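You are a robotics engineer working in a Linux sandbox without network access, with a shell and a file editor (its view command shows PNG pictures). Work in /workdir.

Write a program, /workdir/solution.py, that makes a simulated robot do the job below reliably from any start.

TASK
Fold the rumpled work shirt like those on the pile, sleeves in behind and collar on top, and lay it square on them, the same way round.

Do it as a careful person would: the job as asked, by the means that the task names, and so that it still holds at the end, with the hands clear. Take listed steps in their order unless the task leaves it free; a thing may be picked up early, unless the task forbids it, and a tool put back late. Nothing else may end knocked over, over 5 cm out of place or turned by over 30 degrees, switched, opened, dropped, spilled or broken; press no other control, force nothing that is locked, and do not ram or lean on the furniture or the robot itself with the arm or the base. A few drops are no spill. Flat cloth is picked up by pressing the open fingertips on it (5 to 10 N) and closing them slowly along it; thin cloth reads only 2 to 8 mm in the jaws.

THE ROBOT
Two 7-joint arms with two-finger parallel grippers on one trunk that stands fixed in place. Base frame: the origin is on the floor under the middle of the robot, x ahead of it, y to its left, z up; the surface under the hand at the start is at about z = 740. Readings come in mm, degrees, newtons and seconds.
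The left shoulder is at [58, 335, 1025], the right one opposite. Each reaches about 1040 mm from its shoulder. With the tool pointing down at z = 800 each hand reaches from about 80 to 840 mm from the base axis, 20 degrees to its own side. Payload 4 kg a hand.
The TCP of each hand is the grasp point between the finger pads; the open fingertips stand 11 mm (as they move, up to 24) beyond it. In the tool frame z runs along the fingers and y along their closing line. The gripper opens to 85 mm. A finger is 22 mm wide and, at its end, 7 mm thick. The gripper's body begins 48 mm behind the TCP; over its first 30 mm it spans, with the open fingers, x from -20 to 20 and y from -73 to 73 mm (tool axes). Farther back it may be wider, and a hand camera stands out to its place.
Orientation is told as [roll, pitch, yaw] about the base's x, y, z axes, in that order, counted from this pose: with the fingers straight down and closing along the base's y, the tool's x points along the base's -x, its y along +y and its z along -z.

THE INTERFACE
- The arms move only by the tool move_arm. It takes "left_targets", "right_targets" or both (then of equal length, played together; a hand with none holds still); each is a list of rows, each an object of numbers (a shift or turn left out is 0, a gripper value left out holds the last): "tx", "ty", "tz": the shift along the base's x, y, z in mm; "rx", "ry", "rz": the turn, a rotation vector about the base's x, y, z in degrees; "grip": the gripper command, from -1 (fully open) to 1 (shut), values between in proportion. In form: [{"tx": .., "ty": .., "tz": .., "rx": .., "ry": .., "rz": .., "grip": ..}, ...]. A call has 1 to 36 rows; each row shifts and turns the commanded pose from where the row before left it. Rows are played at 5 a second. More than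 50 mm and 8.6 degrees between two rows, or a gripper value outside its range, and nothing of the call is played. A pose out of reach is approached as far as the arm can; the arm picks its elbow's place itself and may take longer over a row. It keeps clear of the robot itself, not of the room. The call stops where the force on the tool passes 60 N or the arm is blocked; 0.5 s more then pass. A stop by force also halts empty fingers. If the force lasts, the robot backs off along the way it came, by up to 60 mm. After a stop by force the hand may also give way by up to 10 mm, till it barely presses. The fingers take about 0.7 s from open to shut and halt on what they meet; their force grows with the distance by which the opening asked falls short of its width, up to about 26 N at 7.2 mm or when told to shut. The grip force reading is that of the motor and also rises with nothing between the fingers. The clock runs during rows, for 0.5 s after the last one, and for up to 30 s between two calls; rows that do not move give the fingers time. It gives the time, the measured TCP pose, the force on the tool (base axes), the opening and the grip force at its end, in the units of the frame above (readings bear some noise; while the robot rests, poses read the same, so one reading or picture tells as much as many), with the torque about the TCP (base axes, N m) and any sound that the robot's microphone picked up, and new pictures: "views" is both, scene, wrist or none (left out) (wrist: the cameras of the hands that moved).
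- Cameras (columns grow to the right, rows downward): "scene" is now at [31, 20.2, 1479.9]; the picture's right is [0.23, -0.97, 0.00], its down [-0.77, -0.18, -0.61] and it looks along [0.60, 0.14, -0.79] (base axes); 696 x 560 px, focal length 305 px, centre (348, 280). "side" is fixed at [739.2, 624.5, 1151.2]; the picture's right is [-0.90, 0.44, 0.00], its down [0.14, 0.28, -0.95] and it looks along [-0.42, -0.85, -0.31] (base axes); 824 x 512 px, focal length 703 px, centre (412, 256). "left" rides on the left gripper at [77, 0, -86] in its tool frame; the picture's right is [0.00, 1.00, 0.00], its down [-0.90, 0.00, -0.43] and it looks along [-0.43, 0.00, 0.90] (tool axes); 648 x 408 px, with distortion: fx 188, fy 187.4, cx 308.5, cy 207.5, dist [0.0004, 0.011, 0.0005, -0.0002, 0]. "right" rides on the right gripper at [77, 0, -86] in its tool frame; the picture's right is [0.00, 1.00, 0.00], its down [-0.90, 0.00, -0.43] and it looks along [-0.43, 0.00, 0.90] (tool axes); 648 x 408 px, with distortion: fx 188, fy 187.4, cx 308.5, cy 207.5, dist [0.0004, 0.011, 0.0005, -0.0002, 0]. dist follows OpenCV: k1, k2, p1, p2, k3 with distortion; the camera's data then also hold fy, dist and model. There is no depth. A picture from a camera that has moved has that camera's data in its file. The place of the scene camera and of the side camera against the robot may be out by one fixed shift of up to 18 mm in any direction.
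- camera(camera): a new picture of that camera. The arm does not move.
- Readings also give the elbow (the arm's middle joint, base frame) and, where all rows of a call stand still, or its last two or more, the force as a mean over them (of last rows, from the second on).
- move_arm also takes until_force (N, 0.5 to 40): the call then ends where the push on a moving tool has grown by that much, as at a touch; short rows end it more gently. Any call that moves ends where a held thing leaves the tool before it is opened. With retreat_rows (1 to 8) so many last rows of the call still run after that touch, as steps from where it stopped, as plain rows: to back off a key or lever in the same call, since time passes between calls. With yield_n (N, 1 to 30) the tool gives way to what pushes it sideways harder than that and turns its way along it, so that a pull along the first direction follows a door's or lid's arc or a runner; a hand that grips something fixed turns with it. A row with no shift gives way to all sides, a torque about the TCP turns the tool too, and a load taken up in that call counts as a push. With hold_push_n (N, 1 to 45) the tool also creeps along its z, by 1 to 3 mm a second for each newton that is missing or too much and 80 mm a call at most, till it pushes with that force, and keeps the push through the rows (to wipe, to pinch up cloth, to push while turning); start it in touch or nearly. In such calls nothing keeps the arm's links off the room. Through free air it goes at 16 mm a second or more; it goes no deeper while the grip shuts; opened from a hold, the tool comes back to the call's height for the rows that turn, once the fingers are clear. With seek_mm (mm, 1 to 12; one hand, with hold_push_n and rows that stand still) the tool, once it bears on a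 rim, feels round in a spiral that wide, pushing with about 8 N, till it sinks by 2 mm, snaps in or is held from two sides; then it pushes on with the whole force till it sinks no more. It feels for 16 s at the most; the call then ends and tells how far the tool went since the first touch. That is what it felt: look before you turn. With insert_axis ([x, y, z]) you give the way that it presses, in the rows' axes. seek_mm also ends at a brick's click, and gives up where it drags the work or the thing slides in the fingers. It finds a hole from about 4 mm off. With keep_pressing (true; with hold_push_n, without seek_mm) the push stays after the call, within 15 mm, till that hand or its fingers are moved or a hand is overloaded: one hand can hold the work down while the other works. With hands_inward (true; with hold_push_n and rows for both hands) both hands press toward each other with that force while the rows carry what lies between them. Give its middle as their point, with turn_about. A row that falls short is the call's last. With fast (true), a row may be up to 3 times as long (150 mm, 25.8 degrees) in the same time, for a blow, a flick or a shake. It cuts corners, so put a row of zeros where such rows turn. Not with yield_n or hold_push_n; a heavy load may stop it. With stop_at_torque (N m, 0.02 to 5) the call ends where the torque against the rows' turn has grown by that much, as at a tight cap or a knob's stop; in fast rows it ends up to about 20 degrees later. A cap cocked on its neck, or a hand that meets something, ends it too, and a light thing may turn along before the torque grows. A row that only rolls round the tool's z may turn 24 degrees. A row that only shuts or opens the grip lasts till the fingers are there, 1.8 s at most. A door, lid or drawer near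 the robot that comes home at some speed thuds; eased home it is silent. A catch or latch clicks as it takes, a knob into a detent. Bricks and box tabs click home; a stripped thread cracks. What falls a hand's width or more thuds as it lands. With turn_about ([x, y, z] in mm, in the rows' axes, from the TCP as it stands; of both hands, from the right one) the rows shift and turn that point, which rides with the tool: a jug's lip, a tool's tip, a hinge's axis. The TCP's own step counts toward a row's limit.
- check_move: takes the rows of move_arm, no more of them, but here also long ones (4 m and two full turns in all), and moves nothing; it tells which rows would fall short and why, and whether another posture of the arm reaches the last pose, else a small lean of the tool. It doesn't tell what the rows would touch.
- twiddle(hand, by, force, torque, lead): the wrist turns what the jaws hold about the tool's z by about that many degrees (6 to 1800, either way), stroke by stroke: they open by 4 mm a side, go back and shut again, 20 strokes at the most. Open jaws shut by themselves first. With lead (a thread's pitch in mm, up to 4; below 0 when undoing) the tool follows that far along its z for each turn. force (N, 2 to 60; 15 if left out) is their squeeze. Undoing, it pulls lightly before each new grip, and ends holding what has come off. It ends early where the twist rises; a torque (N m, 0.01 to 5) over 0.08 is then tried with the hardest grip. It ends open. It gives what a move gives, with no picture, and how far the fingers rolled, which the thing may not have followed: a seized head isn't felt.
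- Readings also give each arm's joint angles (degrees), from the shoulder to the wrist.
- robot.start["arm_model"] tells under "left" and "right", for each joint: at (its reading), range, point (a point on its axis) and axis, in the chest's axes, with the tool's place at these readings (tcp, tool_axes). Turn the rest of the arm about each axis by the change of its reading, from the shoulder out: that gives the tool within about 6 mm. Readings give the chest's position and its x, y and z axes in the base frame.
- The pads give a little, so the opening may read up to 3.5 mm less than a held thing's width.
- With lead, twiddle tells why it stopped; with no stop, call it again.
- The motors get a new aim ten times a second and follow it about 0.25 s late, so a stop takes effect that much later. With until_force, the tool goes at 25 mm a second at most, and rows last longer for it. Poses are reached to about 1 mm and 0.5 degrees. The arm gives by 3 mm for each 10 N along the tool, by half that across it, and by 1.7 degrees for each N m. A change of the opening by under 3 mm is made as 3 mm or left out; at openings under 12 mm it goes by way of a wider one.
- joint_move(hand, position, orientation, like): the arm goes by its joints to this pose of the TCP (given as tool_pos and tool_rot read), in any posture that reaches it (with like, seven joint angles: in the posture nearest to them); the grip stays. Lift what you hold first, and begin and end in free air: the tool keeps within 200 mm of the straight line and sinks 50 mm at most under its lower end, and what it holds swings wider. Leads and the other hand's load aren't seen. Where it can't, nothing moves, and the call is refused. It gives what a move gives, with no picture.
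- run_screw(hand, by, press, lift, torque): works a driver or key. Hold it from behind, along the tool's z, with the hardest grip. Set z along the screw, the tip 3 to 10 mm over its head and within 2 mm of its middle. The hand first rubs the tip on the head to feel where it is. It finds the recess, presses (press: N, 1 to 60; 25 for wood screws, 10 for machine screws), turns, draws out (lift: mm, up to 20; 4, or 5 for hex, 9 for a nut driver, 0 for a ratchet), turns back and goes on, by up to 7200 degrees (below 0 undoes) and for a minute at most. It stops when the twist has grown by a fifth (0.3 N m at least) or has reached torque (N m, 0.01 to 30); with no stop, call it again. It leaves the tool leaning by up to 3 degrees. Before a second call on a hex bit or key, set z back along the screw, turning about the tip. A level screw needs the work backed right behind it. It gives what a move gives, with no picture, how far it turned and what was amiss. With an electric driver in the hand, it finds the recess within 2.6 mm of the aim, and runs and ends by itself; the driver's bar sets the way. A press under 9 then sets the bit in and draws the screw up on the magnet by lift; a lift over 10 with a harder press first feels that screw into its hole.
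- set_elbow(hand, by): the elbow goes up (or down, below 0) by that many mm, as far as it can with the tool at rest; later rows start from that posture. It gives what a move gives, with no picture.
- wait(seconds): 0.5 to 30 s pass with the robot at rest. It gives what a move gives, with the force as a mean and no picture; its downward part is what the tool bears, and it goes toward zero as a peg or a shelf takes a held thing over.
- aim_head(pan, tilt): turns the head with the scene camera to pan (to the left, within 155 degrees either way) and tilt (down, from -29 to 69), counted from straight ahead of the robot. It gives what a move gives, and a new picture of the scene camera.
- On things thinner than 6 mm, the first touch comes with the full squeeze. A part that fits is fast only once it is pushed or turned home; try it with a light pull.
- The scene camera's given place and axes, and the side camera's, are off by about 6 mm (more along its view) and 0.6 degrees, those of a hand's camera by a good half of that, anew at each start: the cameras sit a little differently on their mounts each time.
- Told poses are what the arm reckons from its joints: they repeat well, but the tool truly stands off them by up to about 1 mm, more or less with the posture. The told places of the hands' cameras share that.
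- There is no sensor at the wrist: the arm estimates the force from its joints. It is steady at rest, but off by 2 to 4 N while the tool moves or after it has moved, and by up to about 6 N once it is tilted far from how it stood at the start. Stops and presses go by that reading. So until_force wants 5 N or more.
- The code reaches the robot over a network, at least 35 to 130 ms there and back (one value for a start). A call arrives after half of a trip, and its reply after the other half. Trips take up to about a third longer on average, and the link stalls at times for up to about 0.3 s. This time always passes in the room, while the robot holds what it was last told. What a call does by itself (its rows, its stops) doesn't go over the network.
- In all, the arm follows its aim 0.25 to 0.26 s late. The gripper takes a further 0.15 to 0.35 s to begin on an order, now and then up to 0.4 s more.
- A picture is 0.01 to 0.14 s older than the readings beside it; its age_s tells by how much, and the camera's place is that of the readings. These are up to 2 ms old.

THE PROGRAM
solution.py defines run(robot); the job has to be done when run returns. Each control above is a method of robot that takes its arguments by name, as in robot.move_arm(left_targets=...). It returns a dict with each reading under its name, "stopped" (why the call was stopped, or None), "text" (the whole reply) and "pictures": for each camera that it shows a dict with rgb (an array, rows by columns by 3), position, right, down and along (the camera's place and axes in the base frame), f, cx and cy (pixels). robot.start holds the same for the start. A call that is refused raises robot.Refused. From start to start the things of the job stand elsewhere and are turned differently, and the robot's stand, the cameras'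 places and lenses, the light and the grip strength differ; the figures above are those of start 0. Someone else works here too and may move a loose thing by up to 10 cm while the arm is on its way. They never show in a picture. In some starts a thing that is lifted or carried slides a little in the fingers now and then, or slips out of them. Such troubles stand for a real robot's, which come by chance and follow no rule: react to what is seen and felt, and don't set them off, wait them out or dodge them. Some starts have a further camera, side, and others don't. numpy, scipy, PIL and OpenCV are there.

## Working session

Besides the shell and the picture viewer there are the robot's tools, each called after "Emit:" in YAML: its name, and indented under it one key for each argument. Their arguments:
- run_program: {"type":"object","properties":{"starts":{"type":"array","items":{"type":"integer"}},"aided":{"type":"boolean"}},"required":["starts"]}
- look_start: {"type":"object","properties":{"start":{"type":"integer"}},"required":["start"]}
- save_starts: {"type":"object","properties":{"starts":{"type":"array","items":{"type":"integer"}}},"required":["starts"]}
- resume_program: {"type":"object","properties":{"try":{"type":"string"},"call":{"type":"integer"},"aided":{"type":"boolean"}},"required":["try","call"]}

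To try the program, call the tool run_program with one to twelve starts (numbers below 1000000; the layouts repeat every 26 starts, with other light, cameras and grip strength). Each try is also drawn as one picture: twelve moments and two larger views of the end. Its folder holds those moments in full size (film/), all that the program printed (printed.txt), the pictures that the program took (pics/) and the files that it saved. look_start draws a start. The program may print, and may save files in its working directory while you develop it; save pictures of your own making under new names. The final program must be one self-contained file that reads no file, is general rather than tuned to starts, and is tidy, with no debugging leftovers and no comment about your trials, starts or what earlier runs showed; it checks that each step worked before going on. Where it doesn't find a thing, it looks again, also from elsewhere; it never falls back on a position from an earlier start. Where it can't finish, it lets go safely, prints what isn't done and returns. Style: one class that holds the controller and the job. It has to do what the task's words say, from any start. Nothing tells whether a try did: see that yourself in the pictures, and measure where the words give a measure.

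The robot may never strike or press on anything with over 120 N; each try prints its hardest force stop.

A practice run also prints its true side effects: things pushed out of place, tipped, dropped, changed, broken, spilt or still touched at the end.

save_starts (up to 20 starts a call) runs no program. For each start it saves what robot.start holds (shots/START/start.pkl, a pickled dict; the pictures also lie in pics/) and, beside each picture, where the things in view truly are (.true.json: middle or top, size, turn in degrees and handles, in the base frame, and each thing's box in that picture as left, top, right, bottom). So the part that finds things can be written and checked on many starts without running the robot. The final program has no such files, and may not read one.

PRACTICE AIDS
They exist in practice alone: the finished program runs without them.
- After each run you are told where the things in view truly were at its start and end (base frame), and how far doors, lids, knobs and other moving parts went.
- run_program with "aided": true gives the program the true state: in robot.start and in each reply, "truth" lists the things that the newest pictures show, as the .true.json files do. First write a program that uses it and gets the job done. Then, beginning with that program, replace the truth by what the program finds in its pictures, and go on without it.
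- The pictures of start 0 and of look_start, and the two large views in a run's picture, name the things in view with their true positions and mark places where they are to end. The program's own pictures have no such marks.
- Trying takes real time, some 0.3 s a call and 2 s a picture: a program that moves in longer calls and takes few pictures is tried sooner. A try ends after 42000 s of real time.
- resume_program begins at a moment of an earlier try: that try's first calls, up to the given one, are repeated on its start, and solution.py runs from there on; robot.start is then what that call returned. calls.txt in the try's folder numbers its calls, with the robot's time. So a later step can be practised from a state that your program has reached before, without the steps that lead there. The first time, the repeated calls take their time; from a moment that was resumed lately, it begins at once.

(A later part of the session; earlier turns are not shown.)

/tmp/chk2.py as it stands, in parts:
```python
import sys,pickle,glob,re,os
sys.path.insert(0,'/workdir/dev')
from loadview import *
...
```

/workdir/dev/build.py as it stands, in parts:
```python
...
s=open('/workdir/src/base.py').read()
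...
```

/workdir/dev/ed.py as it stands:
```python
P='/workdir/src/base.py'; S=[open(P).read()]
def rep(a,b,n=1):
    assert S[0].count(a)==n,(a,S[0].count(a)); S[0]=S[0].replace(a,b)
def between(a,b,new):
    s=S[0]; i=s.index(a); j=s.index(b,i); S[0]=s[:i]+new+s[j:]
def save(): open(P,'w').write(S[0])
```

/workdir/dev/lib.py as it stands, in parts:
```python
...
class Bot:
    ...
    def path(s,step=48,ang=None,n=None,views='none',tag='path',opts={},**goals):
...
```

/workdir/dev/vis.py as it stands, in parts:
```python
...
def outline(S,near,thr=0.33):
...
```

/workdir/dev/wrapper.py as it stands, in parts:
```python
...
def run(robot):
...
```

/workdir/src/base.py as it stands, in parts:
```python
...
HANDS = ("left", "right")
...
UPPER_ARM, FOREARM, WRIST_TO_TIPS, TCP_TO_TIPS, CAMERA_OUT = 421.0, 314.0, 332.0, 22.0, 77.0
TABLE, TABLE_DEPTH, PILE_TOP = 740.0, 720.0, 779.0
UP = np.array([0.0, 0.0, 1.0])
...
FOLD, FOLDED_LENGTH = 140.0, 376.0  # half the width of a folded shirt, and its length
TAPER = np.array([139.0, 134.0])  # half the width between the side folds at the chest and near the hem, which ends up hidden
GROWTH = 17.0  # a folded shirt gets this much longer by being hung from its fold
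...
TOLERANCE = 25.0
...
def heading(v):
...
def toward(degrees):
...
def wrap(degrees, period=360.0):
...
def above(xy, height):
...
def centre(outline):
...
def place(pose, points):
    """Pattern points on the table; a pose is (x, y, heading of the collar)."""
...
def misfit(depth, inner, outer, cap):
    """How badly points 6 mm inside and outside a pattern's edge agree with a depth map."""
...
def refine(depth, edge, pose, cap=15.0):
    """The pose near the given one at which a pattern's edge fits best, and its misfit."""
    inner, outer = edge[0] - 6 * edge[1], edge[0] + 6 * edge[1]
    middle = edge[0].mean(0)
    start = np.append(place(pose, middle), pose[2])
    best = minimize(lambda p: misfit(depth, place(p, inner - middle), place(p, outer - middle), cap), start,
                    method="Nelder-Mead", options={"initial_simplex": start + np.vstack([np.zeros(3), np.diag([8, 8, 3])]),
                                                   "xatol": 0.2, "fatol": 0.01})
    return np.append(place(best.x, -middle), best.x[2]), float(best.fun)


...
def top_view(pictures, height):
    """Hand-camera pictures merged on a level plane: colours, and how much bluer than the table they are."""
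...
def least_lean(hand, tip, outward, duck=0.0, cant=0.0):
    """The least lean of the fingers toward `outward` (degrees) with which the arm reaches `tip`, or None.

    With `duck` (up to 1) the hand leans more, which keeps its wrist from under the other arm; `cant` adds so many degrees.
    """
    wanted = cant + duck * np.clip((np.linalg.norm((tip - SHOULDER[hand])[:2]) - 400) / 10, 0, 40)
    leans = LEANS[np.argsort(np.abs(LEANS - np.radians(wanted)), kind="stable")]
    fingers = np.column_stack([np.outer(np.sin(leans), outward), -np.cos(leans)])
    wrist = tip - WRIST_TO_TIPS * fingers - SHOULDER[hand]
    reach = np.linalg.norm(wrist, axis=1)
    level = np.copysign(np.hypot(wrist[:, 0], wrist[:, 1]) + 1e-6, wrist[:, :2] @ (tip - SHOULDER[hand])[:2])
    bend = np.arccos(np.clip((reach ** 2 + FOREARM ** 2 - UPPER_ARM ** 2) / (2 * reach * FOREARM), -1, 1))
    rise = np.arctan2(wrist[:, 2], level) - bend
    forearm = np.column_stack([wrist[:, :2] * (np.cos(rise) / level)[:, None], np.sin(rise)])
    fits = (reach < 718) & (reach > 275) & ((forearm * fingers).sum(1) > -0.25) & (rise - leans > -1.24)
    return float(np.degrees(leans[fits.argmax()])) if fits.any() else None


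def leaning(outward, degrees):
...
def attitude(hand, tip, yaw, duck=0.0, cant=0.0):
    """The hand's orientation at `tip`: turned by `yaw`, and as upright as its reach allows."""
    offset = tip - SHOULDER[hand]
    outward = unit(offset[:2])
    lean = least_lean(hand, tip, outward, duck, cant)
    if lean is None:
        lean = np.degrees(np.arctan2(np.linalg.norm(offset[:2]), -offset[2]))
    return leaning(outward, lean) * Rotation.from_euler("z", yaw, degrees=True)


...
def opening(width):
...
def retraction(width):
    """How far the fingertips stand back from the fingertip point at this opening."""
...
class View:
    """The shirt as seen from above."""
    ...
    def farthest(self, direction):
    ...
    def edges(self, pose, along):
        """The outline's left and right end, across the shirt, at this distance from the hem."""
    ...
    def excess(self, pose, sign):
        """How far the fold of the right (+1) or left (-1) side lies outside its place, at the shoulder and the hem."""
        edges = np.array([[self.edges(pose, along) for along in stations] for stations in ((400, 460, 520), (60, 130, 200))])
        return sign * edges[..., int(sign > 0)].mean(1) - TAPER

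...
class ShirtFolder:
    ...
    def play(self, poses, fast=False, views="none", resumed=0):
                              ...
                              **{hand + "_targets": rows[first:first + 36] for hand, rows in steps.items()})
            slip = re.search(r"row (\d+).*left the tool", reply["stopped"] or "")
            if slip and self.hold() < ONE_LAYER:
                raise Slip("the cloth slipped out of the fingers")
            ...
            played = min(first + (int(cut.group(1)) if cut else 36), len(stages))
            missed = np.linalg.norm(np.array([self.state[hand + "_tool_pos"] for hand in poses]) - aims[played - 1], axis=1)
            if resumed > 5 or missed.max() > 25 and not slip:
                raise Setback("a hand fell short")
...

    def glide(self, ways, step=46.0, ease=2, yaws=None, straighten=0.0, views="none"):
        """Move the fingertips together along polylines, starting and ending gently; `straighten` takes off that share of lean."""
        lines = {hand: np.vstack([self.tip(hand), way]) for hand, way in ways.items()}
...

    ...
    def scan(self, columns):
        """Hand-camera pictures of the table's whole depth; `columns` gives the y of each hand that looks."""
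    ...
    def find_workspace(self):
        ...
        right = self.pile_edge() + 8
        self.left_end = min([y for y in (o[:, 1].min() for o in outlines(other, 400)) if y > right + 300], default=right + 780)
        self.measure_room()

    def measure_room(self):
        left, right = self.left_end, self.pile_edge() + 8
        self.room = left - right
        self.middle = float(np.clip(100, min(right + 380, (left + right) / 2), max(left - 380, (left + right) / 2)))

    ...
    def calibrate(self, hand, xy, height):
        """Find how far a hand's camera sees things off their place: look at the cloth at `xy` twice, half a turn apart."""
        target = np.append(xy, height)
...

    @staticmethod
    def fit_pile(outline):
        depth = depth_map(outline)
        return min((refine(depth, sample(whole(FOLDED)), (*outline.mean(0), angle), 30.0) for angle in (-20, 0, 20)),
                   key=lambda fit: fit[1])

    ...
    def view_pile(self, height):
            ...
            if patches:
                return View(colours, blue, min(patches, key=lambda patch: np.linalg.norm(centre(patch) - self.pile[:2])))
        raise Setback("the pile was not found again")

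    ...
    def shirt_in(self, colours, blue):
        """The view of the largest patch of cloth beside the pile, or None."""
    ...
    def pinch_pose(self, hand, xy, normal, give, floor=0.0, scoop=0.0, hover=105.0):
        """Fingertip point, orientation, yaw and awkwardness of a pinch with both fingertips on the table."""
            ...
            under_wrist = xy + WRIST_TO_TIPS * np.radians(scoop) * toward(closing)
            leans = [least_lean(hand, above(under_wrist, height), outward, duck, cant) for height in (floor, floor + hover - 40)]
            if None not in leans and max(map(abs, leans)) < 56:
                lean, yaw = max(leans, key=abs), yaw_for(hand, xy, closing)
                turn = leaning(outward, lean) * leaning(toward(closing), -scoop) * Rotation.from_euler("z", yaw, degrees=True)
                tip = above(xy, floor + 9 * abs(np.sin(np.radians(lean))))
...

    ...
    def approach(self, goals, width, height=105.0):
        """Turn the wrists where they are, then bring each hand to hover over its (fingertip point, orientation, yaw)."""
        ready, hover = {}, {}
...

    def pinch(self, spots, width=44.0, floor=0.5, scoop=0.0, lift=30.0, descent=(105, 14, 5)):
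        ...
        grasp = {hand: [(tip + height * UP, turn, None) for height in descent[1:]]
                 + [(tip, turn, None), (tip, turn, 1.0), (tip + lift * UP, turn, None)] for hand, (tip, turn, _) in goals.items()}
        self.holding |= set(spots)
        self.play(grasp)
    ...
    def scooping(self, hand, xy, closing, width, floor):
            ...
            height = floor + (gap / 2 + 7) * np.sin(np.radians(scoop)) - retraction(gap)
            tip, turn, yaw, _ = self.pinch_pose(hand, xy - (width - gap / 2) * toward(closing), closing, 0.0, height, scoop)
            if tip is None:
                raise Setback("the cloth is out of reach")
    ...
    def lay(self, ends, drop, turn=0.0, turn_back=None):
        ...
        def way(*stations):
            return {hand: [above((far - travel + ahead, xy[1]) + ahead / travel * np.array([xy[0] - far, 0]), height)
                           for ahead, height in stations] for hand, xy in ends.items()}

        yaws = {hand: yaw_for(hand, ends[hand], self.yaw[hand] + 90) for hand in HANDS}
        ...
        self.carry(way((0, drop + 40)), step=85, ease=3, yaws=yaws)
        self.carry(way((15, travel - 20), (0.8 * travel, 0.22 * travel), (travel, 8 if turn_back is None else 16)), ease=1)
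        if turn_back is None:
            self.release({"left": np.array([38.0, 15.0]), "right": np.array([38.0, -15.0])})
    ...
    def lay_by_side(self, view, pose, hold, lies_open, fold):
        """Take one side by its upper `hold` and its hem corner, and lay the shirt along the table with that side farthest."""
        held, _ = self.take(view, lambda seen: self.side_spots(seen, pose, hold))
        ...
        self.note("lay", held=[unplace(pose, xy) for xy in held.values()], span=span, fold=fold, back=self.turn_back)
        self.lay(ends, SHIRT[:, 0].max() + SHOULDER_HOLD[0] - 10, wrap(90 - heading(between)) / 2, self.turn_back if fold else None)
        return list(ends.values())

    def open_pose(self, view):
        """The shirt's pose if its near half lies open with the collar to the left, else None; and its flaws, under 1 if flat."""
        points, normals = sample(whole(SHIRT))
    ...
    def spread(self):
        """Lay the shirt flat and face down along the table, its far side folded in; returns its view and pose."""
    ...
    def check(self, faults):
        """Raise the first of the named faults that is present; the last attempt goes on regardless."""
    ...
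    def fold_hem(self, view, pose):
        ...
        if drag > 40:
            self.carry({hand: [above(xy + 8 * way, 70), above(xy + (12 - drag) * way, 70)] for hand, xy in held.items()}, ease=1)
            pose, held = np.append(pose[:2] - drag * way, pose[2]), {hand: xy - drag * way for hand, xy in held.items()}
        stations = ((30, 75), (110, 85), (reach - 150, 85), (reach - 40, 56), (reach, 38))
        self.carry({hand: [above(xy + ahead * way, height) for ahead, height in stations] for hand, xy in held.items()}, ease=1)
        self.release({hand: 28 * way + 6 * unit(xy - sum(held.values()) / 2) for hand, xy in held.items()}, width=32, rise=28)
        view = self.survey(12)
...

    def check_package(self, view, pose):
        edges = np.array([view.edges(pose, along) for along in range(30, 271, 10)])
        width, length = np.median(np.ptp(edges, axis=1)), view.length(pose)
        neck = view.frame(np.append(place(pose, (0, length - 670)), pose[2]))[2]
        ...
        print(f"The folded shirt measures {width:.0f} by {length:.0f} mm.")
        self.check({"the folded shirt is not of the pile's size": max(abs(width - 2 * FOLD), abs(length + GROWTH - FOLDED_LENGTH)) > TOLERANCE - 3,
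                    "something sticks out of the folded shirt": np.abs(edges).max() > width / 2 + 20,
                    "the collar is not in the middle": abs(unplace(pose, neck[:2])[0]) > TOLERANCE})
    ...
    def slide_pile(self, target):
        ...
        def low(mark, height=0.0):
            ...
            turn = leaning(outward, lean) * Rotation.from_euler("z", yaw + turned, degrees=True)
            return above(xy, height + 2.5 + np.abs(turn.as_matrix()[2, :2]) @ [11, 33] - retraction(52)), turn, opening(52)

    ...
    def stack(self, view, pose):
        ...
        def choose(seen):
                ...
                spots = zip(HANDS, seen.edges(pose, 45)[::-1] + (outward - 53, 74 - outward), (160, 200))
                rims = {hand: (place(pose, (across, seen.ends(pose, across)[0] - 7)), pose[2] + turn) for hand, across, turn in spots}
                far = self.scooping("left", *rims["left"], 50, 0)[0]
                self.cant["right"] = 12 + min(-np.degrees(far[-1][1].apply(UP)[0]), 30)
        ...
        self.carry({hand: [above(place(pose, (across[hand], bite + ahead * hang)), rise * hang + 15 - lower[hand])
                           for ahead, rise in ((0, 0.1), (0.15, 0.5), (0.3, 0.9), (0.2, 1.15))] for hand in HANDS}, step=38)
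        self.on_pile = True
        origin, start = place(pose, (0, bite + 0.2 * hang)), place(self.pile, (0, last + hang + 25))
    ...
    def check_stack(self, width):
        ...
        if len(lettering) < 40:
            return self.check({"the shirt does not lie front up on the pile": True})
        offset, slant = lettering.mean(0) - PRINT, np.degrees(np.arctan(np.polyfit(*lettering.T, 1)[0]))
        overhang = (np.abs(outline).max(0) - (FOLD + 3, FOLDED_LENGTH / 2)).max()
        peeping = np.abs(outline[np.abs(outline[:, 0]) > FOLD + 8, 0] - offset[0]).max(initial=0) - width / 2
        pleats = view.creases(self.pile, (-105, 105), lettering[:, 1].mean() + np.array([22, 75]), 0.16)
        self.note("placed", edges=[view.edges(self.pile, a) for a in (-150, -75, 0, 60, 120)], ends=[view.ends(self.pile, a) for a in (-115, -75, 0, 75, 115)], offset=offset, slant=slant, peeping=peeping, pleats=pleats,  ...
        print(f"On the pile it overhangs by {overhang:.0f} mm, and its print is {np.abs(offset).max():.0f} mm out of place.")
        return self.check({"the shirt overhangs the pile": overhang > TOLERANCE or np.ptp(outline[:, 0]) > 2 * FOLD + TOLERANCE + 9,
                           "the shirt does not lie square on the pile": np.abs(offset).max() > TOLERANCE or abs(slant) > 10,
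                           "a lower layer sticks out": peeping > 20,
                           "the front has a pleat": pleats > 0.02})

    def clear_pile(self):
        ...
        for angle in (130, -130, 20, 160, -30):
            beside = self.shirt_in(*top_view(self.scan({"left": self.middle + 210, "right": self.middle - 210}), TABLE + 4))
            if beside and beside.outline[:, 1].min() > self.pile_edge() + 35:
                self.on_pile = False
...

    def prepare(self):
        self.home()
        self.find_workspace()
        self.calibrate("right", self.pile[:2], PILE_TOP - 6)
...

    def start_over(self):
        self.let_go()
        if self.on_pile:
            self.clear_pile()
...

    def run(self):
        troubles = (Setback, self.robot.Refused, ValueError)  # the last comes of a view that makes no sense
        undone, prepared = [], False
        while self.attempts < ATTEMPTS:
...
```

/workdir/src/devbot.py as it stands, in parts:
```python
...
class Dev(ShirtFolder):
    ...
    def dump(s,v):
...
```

```bash
cd /workdir && cat > /tmp/e2.py <<'E'
import sys; sys.path.insert(0,'/workdir/dev')
from ed import *
rep("TABLE, TABLE_DEPTH, PILE_TOP = 740.0, 720.0, 779.0","TABLE, PILE_TOP = 740.0, 779.0")
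rep('''        peeping = np.abs(outline[np.abs(outline[:, 0]) > FOLD + 8, 0] - offset[0]).max(initial=0) - width / 2
''','''        beside_shoulders = outline[(np.abs(outline[:, 0]) > FOLD + 8) & (outline[:, 1] > 0), 0]
        peeping = np.abs(beside_shoulders - offset[0]).max(initial=0) - width / 2
''')
save(); open('/tmp/before.py','w').write(S[0])
rep("# half the width between the side folds at the chest and near the hem, which ends up hidden","# half the width between the side folds, at the chest and near the hem")
rep('''    best = minimize(lambda p: misfit(depth, place(p, inner - middle), place(p, outer - middle), cap), start,
                    method="Nelder-Mead", options={"initial_simplex": start + np.vstack([np.zeros(3), np.diag([8, 8, 3])]),
                                                   "xatol": 0.2, "fatol": 0.01})
''','''    best = minimize(lambda p: misfit(depth, place(p, inner - middle), place(p, outer - middle), cap), start,
                    method="Nelder-Mead",
                    options={"initial_simplex": start + np.vstack([np.zeros(3), np.diag([8, 8, 3])]),
                             "xatol": 0.2, "fatol": 0.01})
''')
rep("With `duck` (up to 1) the hand leans more, which keeps its wrist from under the other arm; `cant` adds so many degrees.","With `duck` (up to 1) the hand leans more, which keeps its wrist clear of the other arm; `cant` adds degrees.")
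rep('''[[self.edges(pose, along) for along in stations] for stations in ((400, 460, 520), (60, 130, 200))])''','''[[self.edges(pose, along) for along in stations]
                          for stations in ((400, 460, 520), (60, 130, 200))])''')
rep('''for hand in poses]) - aims[played - 1], axis=1)''','''for hand in poses])
                                    - aims[played - 1], axis=1)''')
rep('''"""Move the fingertips together along polylines, starting and ending gently; `straighten` takes off that share of lean."""''','''"""Move the fingertips together along polylines, gently at both ends; `straighten` takes off extra lean."""''')
rep('''if y > right + 300], default=right + 780)''','''if y > right + 300],
                            default=right + 780)''')
rep('''"""Find how far a hand's camera sees things off their place: look at the cloth at `xy` twice, half a turn apart."""''','''"""Find a hand camera's offset by looking at the cloth at `xy` twice, half a turn apart."""''')
rep('''return View(colours, blue, min(patches, key=lambda patch: np.linalg.norm(centre(patch) - self.pile[:2])))''','''return View(colours, blue,
                            min(patches, key=lambda patch: np.linalg.norm(centre(patch) - self.pile[:2])))''')
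rep('''outward, duck, cant) for height in (floor, floor + hover - 40)]''','''outward, duck, cant)
                     for height in (floor, floor + hover - 40)]''')
rep('''turn = leaning(outward, lean) * leaning(toward(closing), -scoop) * Rotation.from_euler("z", yaw, degrees=True)''','''turn = (leaning(outward, lean) * leaning(toward(closing), -scoop)
                        * Rotation.from_euler("z", yaw, degrees=True))''')
rep('''"""Turn the wrists where they are, then bring each hand to hover over its (fingertip point, orientation, yaw)."""''','''"""Turn the wrists where they are, then bring each hand over its (fingertip point, orientation, yaw)."""''')
rep('''(tip + lift * UP, turn, None)] for hand, (tip, turn, _) in goals.items()}''','''(tip + lift * UP, turn, None)]
                 for hand, (tip, turn, _) in goals.items()}''')
rep('''self.pinch_pose(hand, xy - (width - gap / 2) * toward(closing), closing, 0.0, height, scoop)''','''self.pinch_pose(hand, xy - (width - gap / 2) * toward(closing), closing, 0.0,
                                                height, scoop)''')
rep('''(travel, 8 if turn_back is None else 16)), ease=1)''','''(travel, 8 if turn_back is None else 16)),
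                   ease=1)''')
rep('''"""Take one side by its upper `hold` and its hem corner, and lay the shirt along the table with that side farthest."""''','''"""Take one side by its upper `hold` and its hem corner, and lay the shirt out with that side farthest."""''')
rep('''wrap(90 - heading(between)) / 2, self.turn_back if fold else None)''','''wrap(90 - heading(between)) / 2,
                 self.turn_back if fold else None)''')
rep('''"""The shirt's pose if its near half lies open with the collar to the left, else None; and its flaws, under 1 if flat."""''','''"""The shirt's pose if its near half lies open, collar to the left, else None; its flaws, under 1 if flat."""''')
rep('''above(xy + (12 - drag) * way, 70)] for hand, xy in held.items()}, ease=1)''','''above(xy + (12 - drag) * way, 70)]
                        for hand, xy in held.items()}, ease=1)''')
rep('''for ahead, height in stations] for hand, xy in held.items()}, ease=1)''','''for ahead, height in stations]
                    for hand, xy in held.items()}, ease=1)''')
rep('''for hand, xy in held.items()}, width=32, rise=28)''','''for hand, xy in held.items()},
                     width=32, rise=28)''')
rep('''self.check({"the folded shirt is not of the pile's size": max(abs(width''','''self.check({"the folded shirt is not of the pile's size":
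                    max(abs(width''')
rep('''return above(xy, height + 2.5 + np.abs(turn.as_matrix()[2, :2]) @ [11, 33] - retraction(52)), turn, opening(52)''','''return (above(xy, height + 2.5 + np.abs(turn.as_matrix()[2, :2]) @ [11, 33] - retraction(52)),
                    turn, opening(52))''')
rep('''pose[2] + turn) for hand, across, turn in spots}''','''pose[2] + turn)
                        for hand, across, turn in spots}''')
rep('''(0.2, 1.15))] for hand in HANDS}, step=38)''','''(0.2, 1.15))]
                    for hand in HANDS}, step=38)''')
rep('''print(f"On the pile it overhangs by {overhang:.0f} mm, and its print is {np.abs(offset).max():.0f} mm out of place.")''','''print(f"On the pile it overhangs by {overhang:.0f} mm, "
              f"and its print is {np.abs(offset).max():.0f} mm out of place.")''')
rep('''        return self.check({"the shirt overhangs the pile": overhang > TOLERANCE or np.ptp(outline[:, 0]) > 2 * FOLD + TOLERANCE + 9,
                           "the shirt does not lie square on the pile": np.abs(offset).max() > TOLERANCE or abs(slant) > 10,
                           "a lower layer sticks out": peeping > 20,
                           "the front has a pleat": pleats > 0.02})''','''        return self.check({
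            "the shirt overhangs the pile": overhang > TOLERANCE or np.ptp(outline[:, 0]) > 2 * FOLD + TOLERANCE + 9,
            "the shirt does not lie square on the pile": np.abs(offset).max() > TOLERANCE or abs(slant) > 10,
            "a lower layer sticks out": peeping > 20,
            "the front has a pleat": pleats > 0.02})''')
rep('''self.shirt_in(*top_view(self.scan({"left": self.middle + 210, "right": self.middle - 210}), TABLE + 4))''','''self.shirt_in(*top_view(self.scan({"left": self.middle + 210, "right": self.middle - 210}),
                                             TABLE + 4))''')
rep('''    def measure_room(self):
''','''    def measure_room(self):
        """Choose where on the free stretch of table the shirt is to be spread."""
''')
rep('''    def fit_pile(outline):
''','''    def fit_pile(outline):
        """Pose and misfit of a folded shirt with this outline."""
''')
rep('''    def check_package(self, view, pose):
''','''    def check_package(self, view, pose):
        """Measure the folded shirt against those on the pile."""
''')
rep('''    def prepare(self):
''','''    def prepare(self):
        """Find the pile and the shirt, and calibrate each hand's camera on one of them."""
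''')
rep('''    def start_over(self):
''','''    def start_over(self):
        """Get the shirt back on the free part of the table, and the pile back in its place."""
''')
rep('''    def run(self):
''','''    def run(self):
        """Do the job, starting over after a setback, and say how it ended."""
''')
save()
import ast
def strip(t):
    for n in ast.walk(t):
        if isinstance(n,(ast.FunctionDef,ast.ClassDef,ast.Module)) and ast.get_docstring(n): n.body=n.body[1:]
    return ast.dump(t)
print('same logic:',strip(ast.parse(open('/tmp/before.py').read()))==strip(ast.parse(S[0])))
E
python /tmp/e2.py && python dev/build.py final && python dev/lint.py | grep -v nodoc; python /tmp/chk2.py | grep -o "^[0-9_a-z]*\|peep.*" | tr '\n' ' '; cat dev/wrapper.py; sed -n 1,200p dev/mock2.py | head -90
```

```text
same logic: True
029_start124 peep 21 | ['a lower layer sticks out'] 029_start28 peep -136 | [] 029_start35 peep 31 | ['a lower layer sticks out'] 029_start40 029_start70 peep 13 | [] 029_start77 peep -141 | [] 031_start26 peep -130 | [] 031_start30 peep 16 | [] 031_start33 peep -144 | [] 031_start39 peep 3 | [] 031_start41 peep -134 | [] 031_start42 peep 4 | [] 031_start43 peep 2 | [] 031_start45 peep 11 | [] 031_start49 peep 2 | [] 031_start50 031_start66 peep 18 | [] 031_start83 peep -3 | [] import sys; sys.path.insert(0,'/workdir/src')
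from devbot import *
V={}
def job(b,v={}):
    b.__dict__.update(v)
    try: b.run()
    except Quit: pass
def run(robot):
    job(Dev(robot))
"""kinematic dry run of the job with drawn shirt states: reach, joint limits, clearance between arms"""
import sys,os; sys.path[:0]=['/workdir/dev','/workdir/src','/workdir']
from mock import Mock,kin
from devbot import *
import solution
from dry import *
def segd(a,b,c,d):
    t=np.linspace(0,1,8)[:,None]; return np.linalg.norm((a+(b-a)*t)[:,None]-(c+(d-c)*t)[None],axis=-1).min()
class M(Mock):
    def caps(s,h):
        p,R,P,_=s.arm[h].fk(s.q[h]); f=lambda *v:p+R@np.array(v,float); g=22+s.st[h+'_width']*.4
        return [(P[1],P[3],50),(P[3],P[5],46),(P[5],f(0,0,-120),46),(f(0,-g,-65),f(0,g,-65),22),(f(77,-10,-90),f(77,10,-90),22),(f(0,0,-50),f(0,0,10),14)]
    def move_arm(s,left_targets=None,right_targets=None,**kw):
        n=len(left_targets or right_targets); assert n<=36; text=''; best=(1e9,)
        for k in range(n):
            r=super().move_arm(left_targets and left_targets[k:k+1],right_targets and right_targets[k:k+1],**kw); s.st['t']-=.6
            if r['text'] and not text: text=f'row {k} '+r['text']
            A,B=s.caps('left'),s.caps('right')
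            best=min(best,min((segd(a[0],a[1],b[0],b[1])-a[2]-b[2],k,i,j) for i,a in enumerate(A) for j,b in enumerate(B)))
        if best[0]<45: text+=f'CLOSE {best[0]:.0f} {best[1:]}\n'
        j7=max(abs(s.q[h][k]) for h in s.q for k in(0,2,4,6))
        if j7>150: text+=f'CLOSE j7 {j7:.0f}\n'
        return s.out(.6,text)
for i in (map(int,sys.argv[1:]) if sys.argv[1:] else LAY):
    d=f'/tmp/mock_start{i}'; os.makedirs(d,exist_ok=True); os.chdir(d)
    if os.path.exists('log.txt'): os.remove('log.txt')
    m=M(i); b=D(m); b.setup(i)
    solution.job(b,solution.V.get(i,{})); print('==',i,'t',round(m.st['t']),'middle',round(b.middle),flush=True); os.system("grep -E 'reach|CLOSE|SETB' log.txt | sed 's/ w[0-9.]* / /g; s/ F0//g' | cut -c1-230")
```

```bash
cd /workdir && cp dev/wrapper.py solution.py && (timeout 500 python dev/mock2.py 2>&1 | cut -c1-170 | grep -E "^==|Error|Trace|SETB" | head -40); for d in /tmp/mock_start*; do tail -1 $d/log.txt; done | sort | uniq -c; python dev/build.py final && cp src/base.py dev/base_032.py && python -c "
import importlib.util as u;s=u.spec_from_file_location('s','solution.py');m=u.module_from_spec(s);s.loader.exec_module(m);print('ok')"; grep -c "note" solution.py; tail -32 solution.py
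```

```text
== 1 t 259 middle 12
== 3 t 265 middle 62
== 6 t 264 middle -138
== 8 t 263 middle 12
== 10 t 223 middle 403
== 18 t 223 middle 470
== 22 t 268 middle -38
== 21 t 255 middle -32
== 5 t 220 middle 404
== 11 t 213 middle 64
== 25 t 226 middle 332
== 20 t 268 middle -88
     12 PRINT The shirt lies folded on the pile.
      1 wall 1798419520.992195
      1 wall 1798419523.079252
      1 wall 1798419524.1628304
      1 wall 1798419525.2487411
      1 wall 1798419528.1930988
ok
0
        view, pose = self.fold_hem(*self.fold_side(*self.spread()))
        self.fetch_pile(view)
        self.stack(view, pose)
        return self.check_stack(np.ptp(view.edges(pose, 270)))

    def run(self):
        """Do the job, starting over after a setback, and say how it ended."""
        troubles = (Setback, self.robot.Refused, ValueError)  # the last comes of a view that makes no sense
        undone, prepared = [], False
        while self.attempts < ATTEMPTS:
            self.attempts += 1
            try:
                if prepared:
                    self.start_over()
                else:
                    self.prepare()
                    prepared = True
                undone = self.fold_and_stack()
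                break
            except troubles as trouble:
                print(f"Attempt {self.attempts} did not work out: {trouble}.")
                undone = [f"the shirt is not folded and stacked ({trouble})"]
        for step in (self.let_go, self.return_pile, self.home):
            try:
                step()
            except troubles as trouble:
                undone.append(str(trouble))
        print("Not done: " + "; ".join(undone) + "." if undone else "The shirt lies folded on the pile.")


def run(robot):
    ShirtFolder(robot).run()
tail: cannot open '/tmp/mock_start4/log.txt' for reading: No such file or directory
```

Emit:
run_program:
  starts: [201,232,317,403,528,660]

```text
start 201: the program ran to its end; ended at 314 s after 133 calls; force stops 0; side effects: none; picture: runs/032_start201/film.png
truly, at the start (base frame, mm): rumpled work shirt middle [485.0, -26.0, 785.0], its own corners (two of the hem, then the upper outer ends) [[485.0, -14.0, 795.0], [402.0, -50.0, 741.0], [461.0, -15.0, 741.0], [505.0, -149.0, 741.0]], the middle of its top edge [487.0, -64.0, 744.0], 13% lying open; folded work shirt middle [490.0, -620.0, 769.0], turned -89.0 degrees; boxed cell middle [518.0, 355.0, 750.0], turned 5.0 degrees; folded work shirt middle [496.0, -628.0, 749.0], turned -91.0 degrees
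truly, at the end (base frame, mm): rumpled work shirt middle [465.0, -622.0, 794.0], its own corners (two of the hem, then the upper outer ends) [[521.0, -576.0, 797.0], [562.0, -704.0, 786.0], [577.0, -703.0, 780.0], [567.0, -533.0, 797.0]], the middle of its top edge [669.0, -632.0, 788.0], 31% lying open; boxed cell middle [518.0, 355.0, 750.0], turned 5.0 degrees; brown accessory box lid flap middle [483.0, 478.0, 741.0], turned to 0.0 degrees (shut 90.0, open 0.0)
truly, parts that move: brown accessory box lid flap turns from 90 (shut) to 0 (open) degrees: 0 at the start, 0 to 0 on the way, 0 at the end; brown accessory box left lid wing turns from 90 (shut) to 0 (open) degrees: 0 at the start, 0 to 0 on the way, 0 at the end; brown accessory box lid turns from 90 (shut) to 0 (open) degrees: 0 at the start, 0 to 0 on the way, 0 at the end; brown accessory box left back ear turns from 90 (shut) to 0 (open) degrees: 0 at the start, 0 to 0 on the way, 0 at the end; brown accessory box right lid wing turns from 90 (shut) to 0 (open) degrees: 0 at the start, 0 to 0 on the way, 0 at the end
The folded shirt measures 300 by 377 mm.
On the pile it overhangs by 14 mm, and its print is 22 mm out of place.
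The shirt lies folded on the pile.

start 232: the program ran to its end; ended at 1257 s after 565 calls; force stops 0; side effects: none; picture: runs/032_start232/film.png
truly, at the start (base frame, mm): rumpled work shirt middle [561.0, 9.0, 785.0], its own corners (two of the hem, then the upper outer ends) [[555.0, 20.0, 795.0], [497.0, -50.0, 741.0], [534.0, 8.0, 741.0], [634.0, -93.0, 741.0]], the middle of its top edge [579.0, -25.0, 744.0], 13% lying open; boxed cell middle [618.0, 405.0, 750.0], turned 5.0 degrees
truly, at the end (base frame, mm): rumpled work shirt middle [618.0, -555.0, 794.0], its own corners (two of the hem, then the upper outer ends) [[666.0, -483.0, 783.0], [730.0, -622.0, 790.0], [765.0, -639.0, 789.0], [676.0, -427.0, 811.0]], the middle of its top edge [797.0, -503.0, 784.0], 32% lying open; boxed cell middle [618.0, 405.0, 750.0], turned 5.0 degrees; brown accessory box lid flap middle [583.0, 528.0, 741.0], turned to 0.0 degrees (shut 90.0, open 0.0); folded work shirt middle [632.0, -550.0, 769.0], turned -76.0 degrees
truly, parts that move: brown accessory box lid flap turns from 90 (shut) to 0 (open) degrees: 0 at the start, 0 to 0 on the way, 0 at the end; brown accessory box left lid wing turns from 90 (shut) to 0 (open) degrees: 0 at the start, 0 to 0 on the way, 0 at the end; brown accessory box lid turns from 90 (shut) to 0 (open) degrees: 0 at the start, 0 to 0 on the way, 0 at the end; brown accessory box left back ear turns from 90 (shut) to 0 (open) degrees: 0 at the start, 0 to 0 on the way, 0 at the end; brown accessory box right lid wing turns from 90 (shut) to 0 (open) degrees: 0 at the start, 0 to 0 on the way, 0 at the end
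The folded shirt measures 282 by 369 mm.
On the pile it overhangs by 16 mm, and its print is 19 mm out of place.
Attempt 1 did not work out: a lower layer sticks out.
The folded shirt measures 264 by 364 mm.
On the pile it overhangs by 13 mm, and its print is 7 mm out of place.
Attempt 2 did not work out: a lower layer sticks out.
The folded shirt measures 298 by 372 mm.
On the pile it overhangs by 15 mm, and its print is 22 mm out of place.
The shirt lies folded on the pile.

start 317: the program ran to its end; ended at 274 s after 110 calls; force stops 0; side effects: none; picture: runs/032_start317/film.png
truly, at the start (base frame, mm): rumpled work shirt middle [470.0, 391.0, 785.0], its own corners (two of the hem, then the upper outer ends) [[470.0, 403.0, 795.0], [389.0, 362.0, 741.0], [445.0, 401.0, 741.0], [498.0, 269.0, 741.0]], the middle of its top edge [474.0, 353.0, 744.0], 13% lying open; boxed cell middle [468.0, 805.0, 750.0], turned 5.0 degrees; folded work shirt middle [503.0, -158.0, 769.0], turned -106.0 degrees; folded work shirt middle [504.0, -159.0, 749.0], turned -109.0 degrees
truly, at the end (base frame, mm): rumpled work shirt middle [491.0, -157.0, 792.0], its own corners (two of the hem, then the upper outer ends) [[623.0, -141.0, 784.0], [595.0, -250.0, 797.0], [558.0, -231.0, 795.0], [594.0, -137.0, 803.0]], the middle of its top edge [671.0, -209.0, 781.0], 29% lying open; folded work shirt middle [503.0, -158.0, 769.0], turned -106.0 degrees; folded work shirt middle [504.0, -159.0, 749.0], turned -109.0 degrees
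truly, parts that move: brown accessory box left lid wing turns from 90 (shut) to 0 (open) degrees: 0 at the start, 0 to 0 on the way, 0 at the end; brown accessory box lid flap turns from 90 (shut) to 0 (open) degrees: 0 at the start, 0 to 0 on the way, 0 at the end; brown accessory box lid turns from 90 (shut) to 0 (open) degrees: 0 at the start, 0 to 0 on the way, 0 at the end; brown accessory box left back ear turns from 90 (shut) to 0 (open) degrees: 0 at the start, 0 to 0 on the way, 0 at the end; brown accessory box right lid wing turns from 90 (shut) to 0 (open) degrees: 0 at the start, 0 to 0 on the way, 0 at the end
The folded shirt measures 278 by 363 mm.
On the pile it overhangs by 6 mm, and its print is 2 mm out of place.
The shirt lies folded on the pile.

start 403: the program ran to its end; ended at 311 s after 131 calls; force stops 0; side effects: none; picture: runs/032_start403/film.png
truly, at the start (base frame, mm): rumpled work shirt middle [421.0, 50.0, 785.0], its own corners (two of the hem, then the upper outer ends) [[415.0, 61.0, 795.0], [357.0, -8.0, 741.0], [394.0, 49.0, 741.0], [494.0, -52.0, 741.0]], the middle of its top edge [439.0, 16.0, 744.0], 13% lying open; boxed cell middle [468.0, 505.0, 750.0], turned 5.0 degrees
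truly, at the end (base frame, mm): rumpled work shirt middle [454.0, -572.0, 793.0], its own corners (two of the hem, then the upper outer ends) [[579.0, -545.0, 782.0], [568.0, -664.0, 793.0], [544.0, -627.0, 792.0], [534.0, -512.0, 812.0]], the middle of its top edge [640.0, -592.0, 781.0], 27% lying open; boxed cell middle [468.0, 505.0, 750.0], turned 5.0 degrees; folded work shirt middle [463.0, -575.0, 769.0], turned -95.0 degrees
truly, parts that move: brown accessory box left lid wing turns from 90 (shut) to 0 (open) degrees: 0 at the start, 0 to 0 on the way, 0 at the end; brown accessory box lid flap turns from 90 (shut) to 0 (open) degrees: 0 at the start, 0 to 0 on the way, 0 at the end; brown accessory box lid turns from 90 (shut) to 0 (open) degrees: 0 at the start, 0 to 0 on the way, 0 at the end; brown accessory box right lid wing turns from 90 (shut) to 0 (open) degrees: 0 at the start, 0 to 0 on the way, 0 at the end
The folded shirt measures 258 by 352 mm.
On the pile it overhangs by 7 mm, and its print is 9 mm out of place.
The shirt lies folded on the pile.

start 528: the program ran to its end; ended at 306 s after 125 calls; force stops 0; side effects: none; picture: runs/032_start528/film.png
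truly, at the start (base frame, mm): rumpled work shirt middle [490.0, -54.0, 785.0], its own corners (two of the hem, then the upper outer ends) [[494.0, -43.0, 795.0], [404.0, -45.0, 741.0], [471.0, -35.0, 741.0], [463.0, -176.0, 741.0]], the middle of its top edge [477.0, -90.0, 744.0], 13% lying open; boxed cell middle [468.0, 405.0, 750.0], turned 5.0 degrees
truly, at the end (base frame, mm): rumpled work shirt middle [531.0, -710.0, 792.0], its own corners (two of the hem, then the upper outer ends) [[637.0, -615.0, 788.0], [679.0, -728.0, 790.0], [617.0, -722.0, 799.0], [615.0, -668.0, 796.0]], the middle of its top edge [702.0, -645.0, 781.0], 29% lying open; boxed cell middle [468.0, 405.0, 750.0], turned 5.0 degrees; brown accessory box lid flap middle [433.0, 528.0, 741.0], turned to 0.0 degrees (shut 90.0, open 0.0)
truly, parts that move: brown accessory box lid flap turns from 90 (shut) to 0 (open) degrees: 0 at the start, 0 to 0 on the way, 0 at the end; brown accessory box left lid wing turns from 90 (shut) to 0 (open) degrees: 0 at the start, 0 to 0 on the way, 0 at the end; brown accessory box lid turns from 90 (shut) to 0 (open) degrees: 0 at the start, 0 to 0 on the way, 0 at the end; brown accessory box left back ear turns from 90 (shut) to 0 (open) degrees: 0 at the start, 0 to 0 on the way, 0 at the end; brown accessory box right lid wing turns from 90 (shut) to 0 (open) degrees: 0 at the start, 0 to 0 on the way, 0 at the end
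The folded shirt measures 282 by 356 mm.
On the pile it overhangs by 11 mm, and its print is 5 mm out of place.
The shirt lies folded on the pile.

start 660: the program ran to its end; ended at 278 s after 114 calls; force stops 0; side effects: none; picture: runs/032_start660/film.png
truly, at the start (base frame, mm): rumpled work shirt middle [494.0, 547.0, 785.0], its own corners (two of the hem, then the upper outer ends) [[492.0, 559.0, 795.0], [416.0, 512.0, 741.0], [469.0, 555.0, 741.0], [532.0, 428.0, 741.0]], the middle of its top edge [501.0, 510.0, 744.0], 13% lying open; folded work shirt middle [542.0, -133.0, 769.0], turned -81.0 degrees; folded work shirt middle [546.0, -132.0, 749.0], turned -84.0 degrees
truly, at the end (base frame, mm): rumpled work shirt middle [526.0, -133.0, 792.0], its own corners (two of the hem, then the upper outer ends) [[639.0, -82.0, 798.0], [646.0, -191.0, 801.0], [624.0, -149.0, 797.0], [606.0, -86.0, 799.0]], the middle of its top edge [709.0, -99.0, 781.0], 30% lying open; folded work shirt middle [542.0, -133.0, 769.0], turned -81.0 degrees; folded work shirt middle [546.0, -132.0, 749.0], turned -84.0 degrees
The folded shirt measures 273 by 355 mm.
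On the pile it overhangs by 8 mm, and its print is 6 mm out of place.
The shirt lies folded on the pile.
```

```bash
cd /workdir; python dev/ends.py 032_start201 032_start232 032_start317 && cp view/h.png view/h2.png; python dev/ends.py 032_start403 032_start528 032_start660; ls runs/032_start201 runs/032_start201/pics | head -30
```

```text
runs/032_start201:
calls.txt
film
film.png
pics
printed.txt
solution.py

runs/032_start201/pics:
000_left.json
000_left.png
000_right.json
000_right.png
000_scene.json
000_scene.png
000_side.json
000_side.png
005_left.json
005_left.png
005_right.json
005_right.png
006_left.json
006_left.png
006_right.json
006_right.png
007_right.json
007_right.png
008_right.json
008_right.png
011_right.json
```

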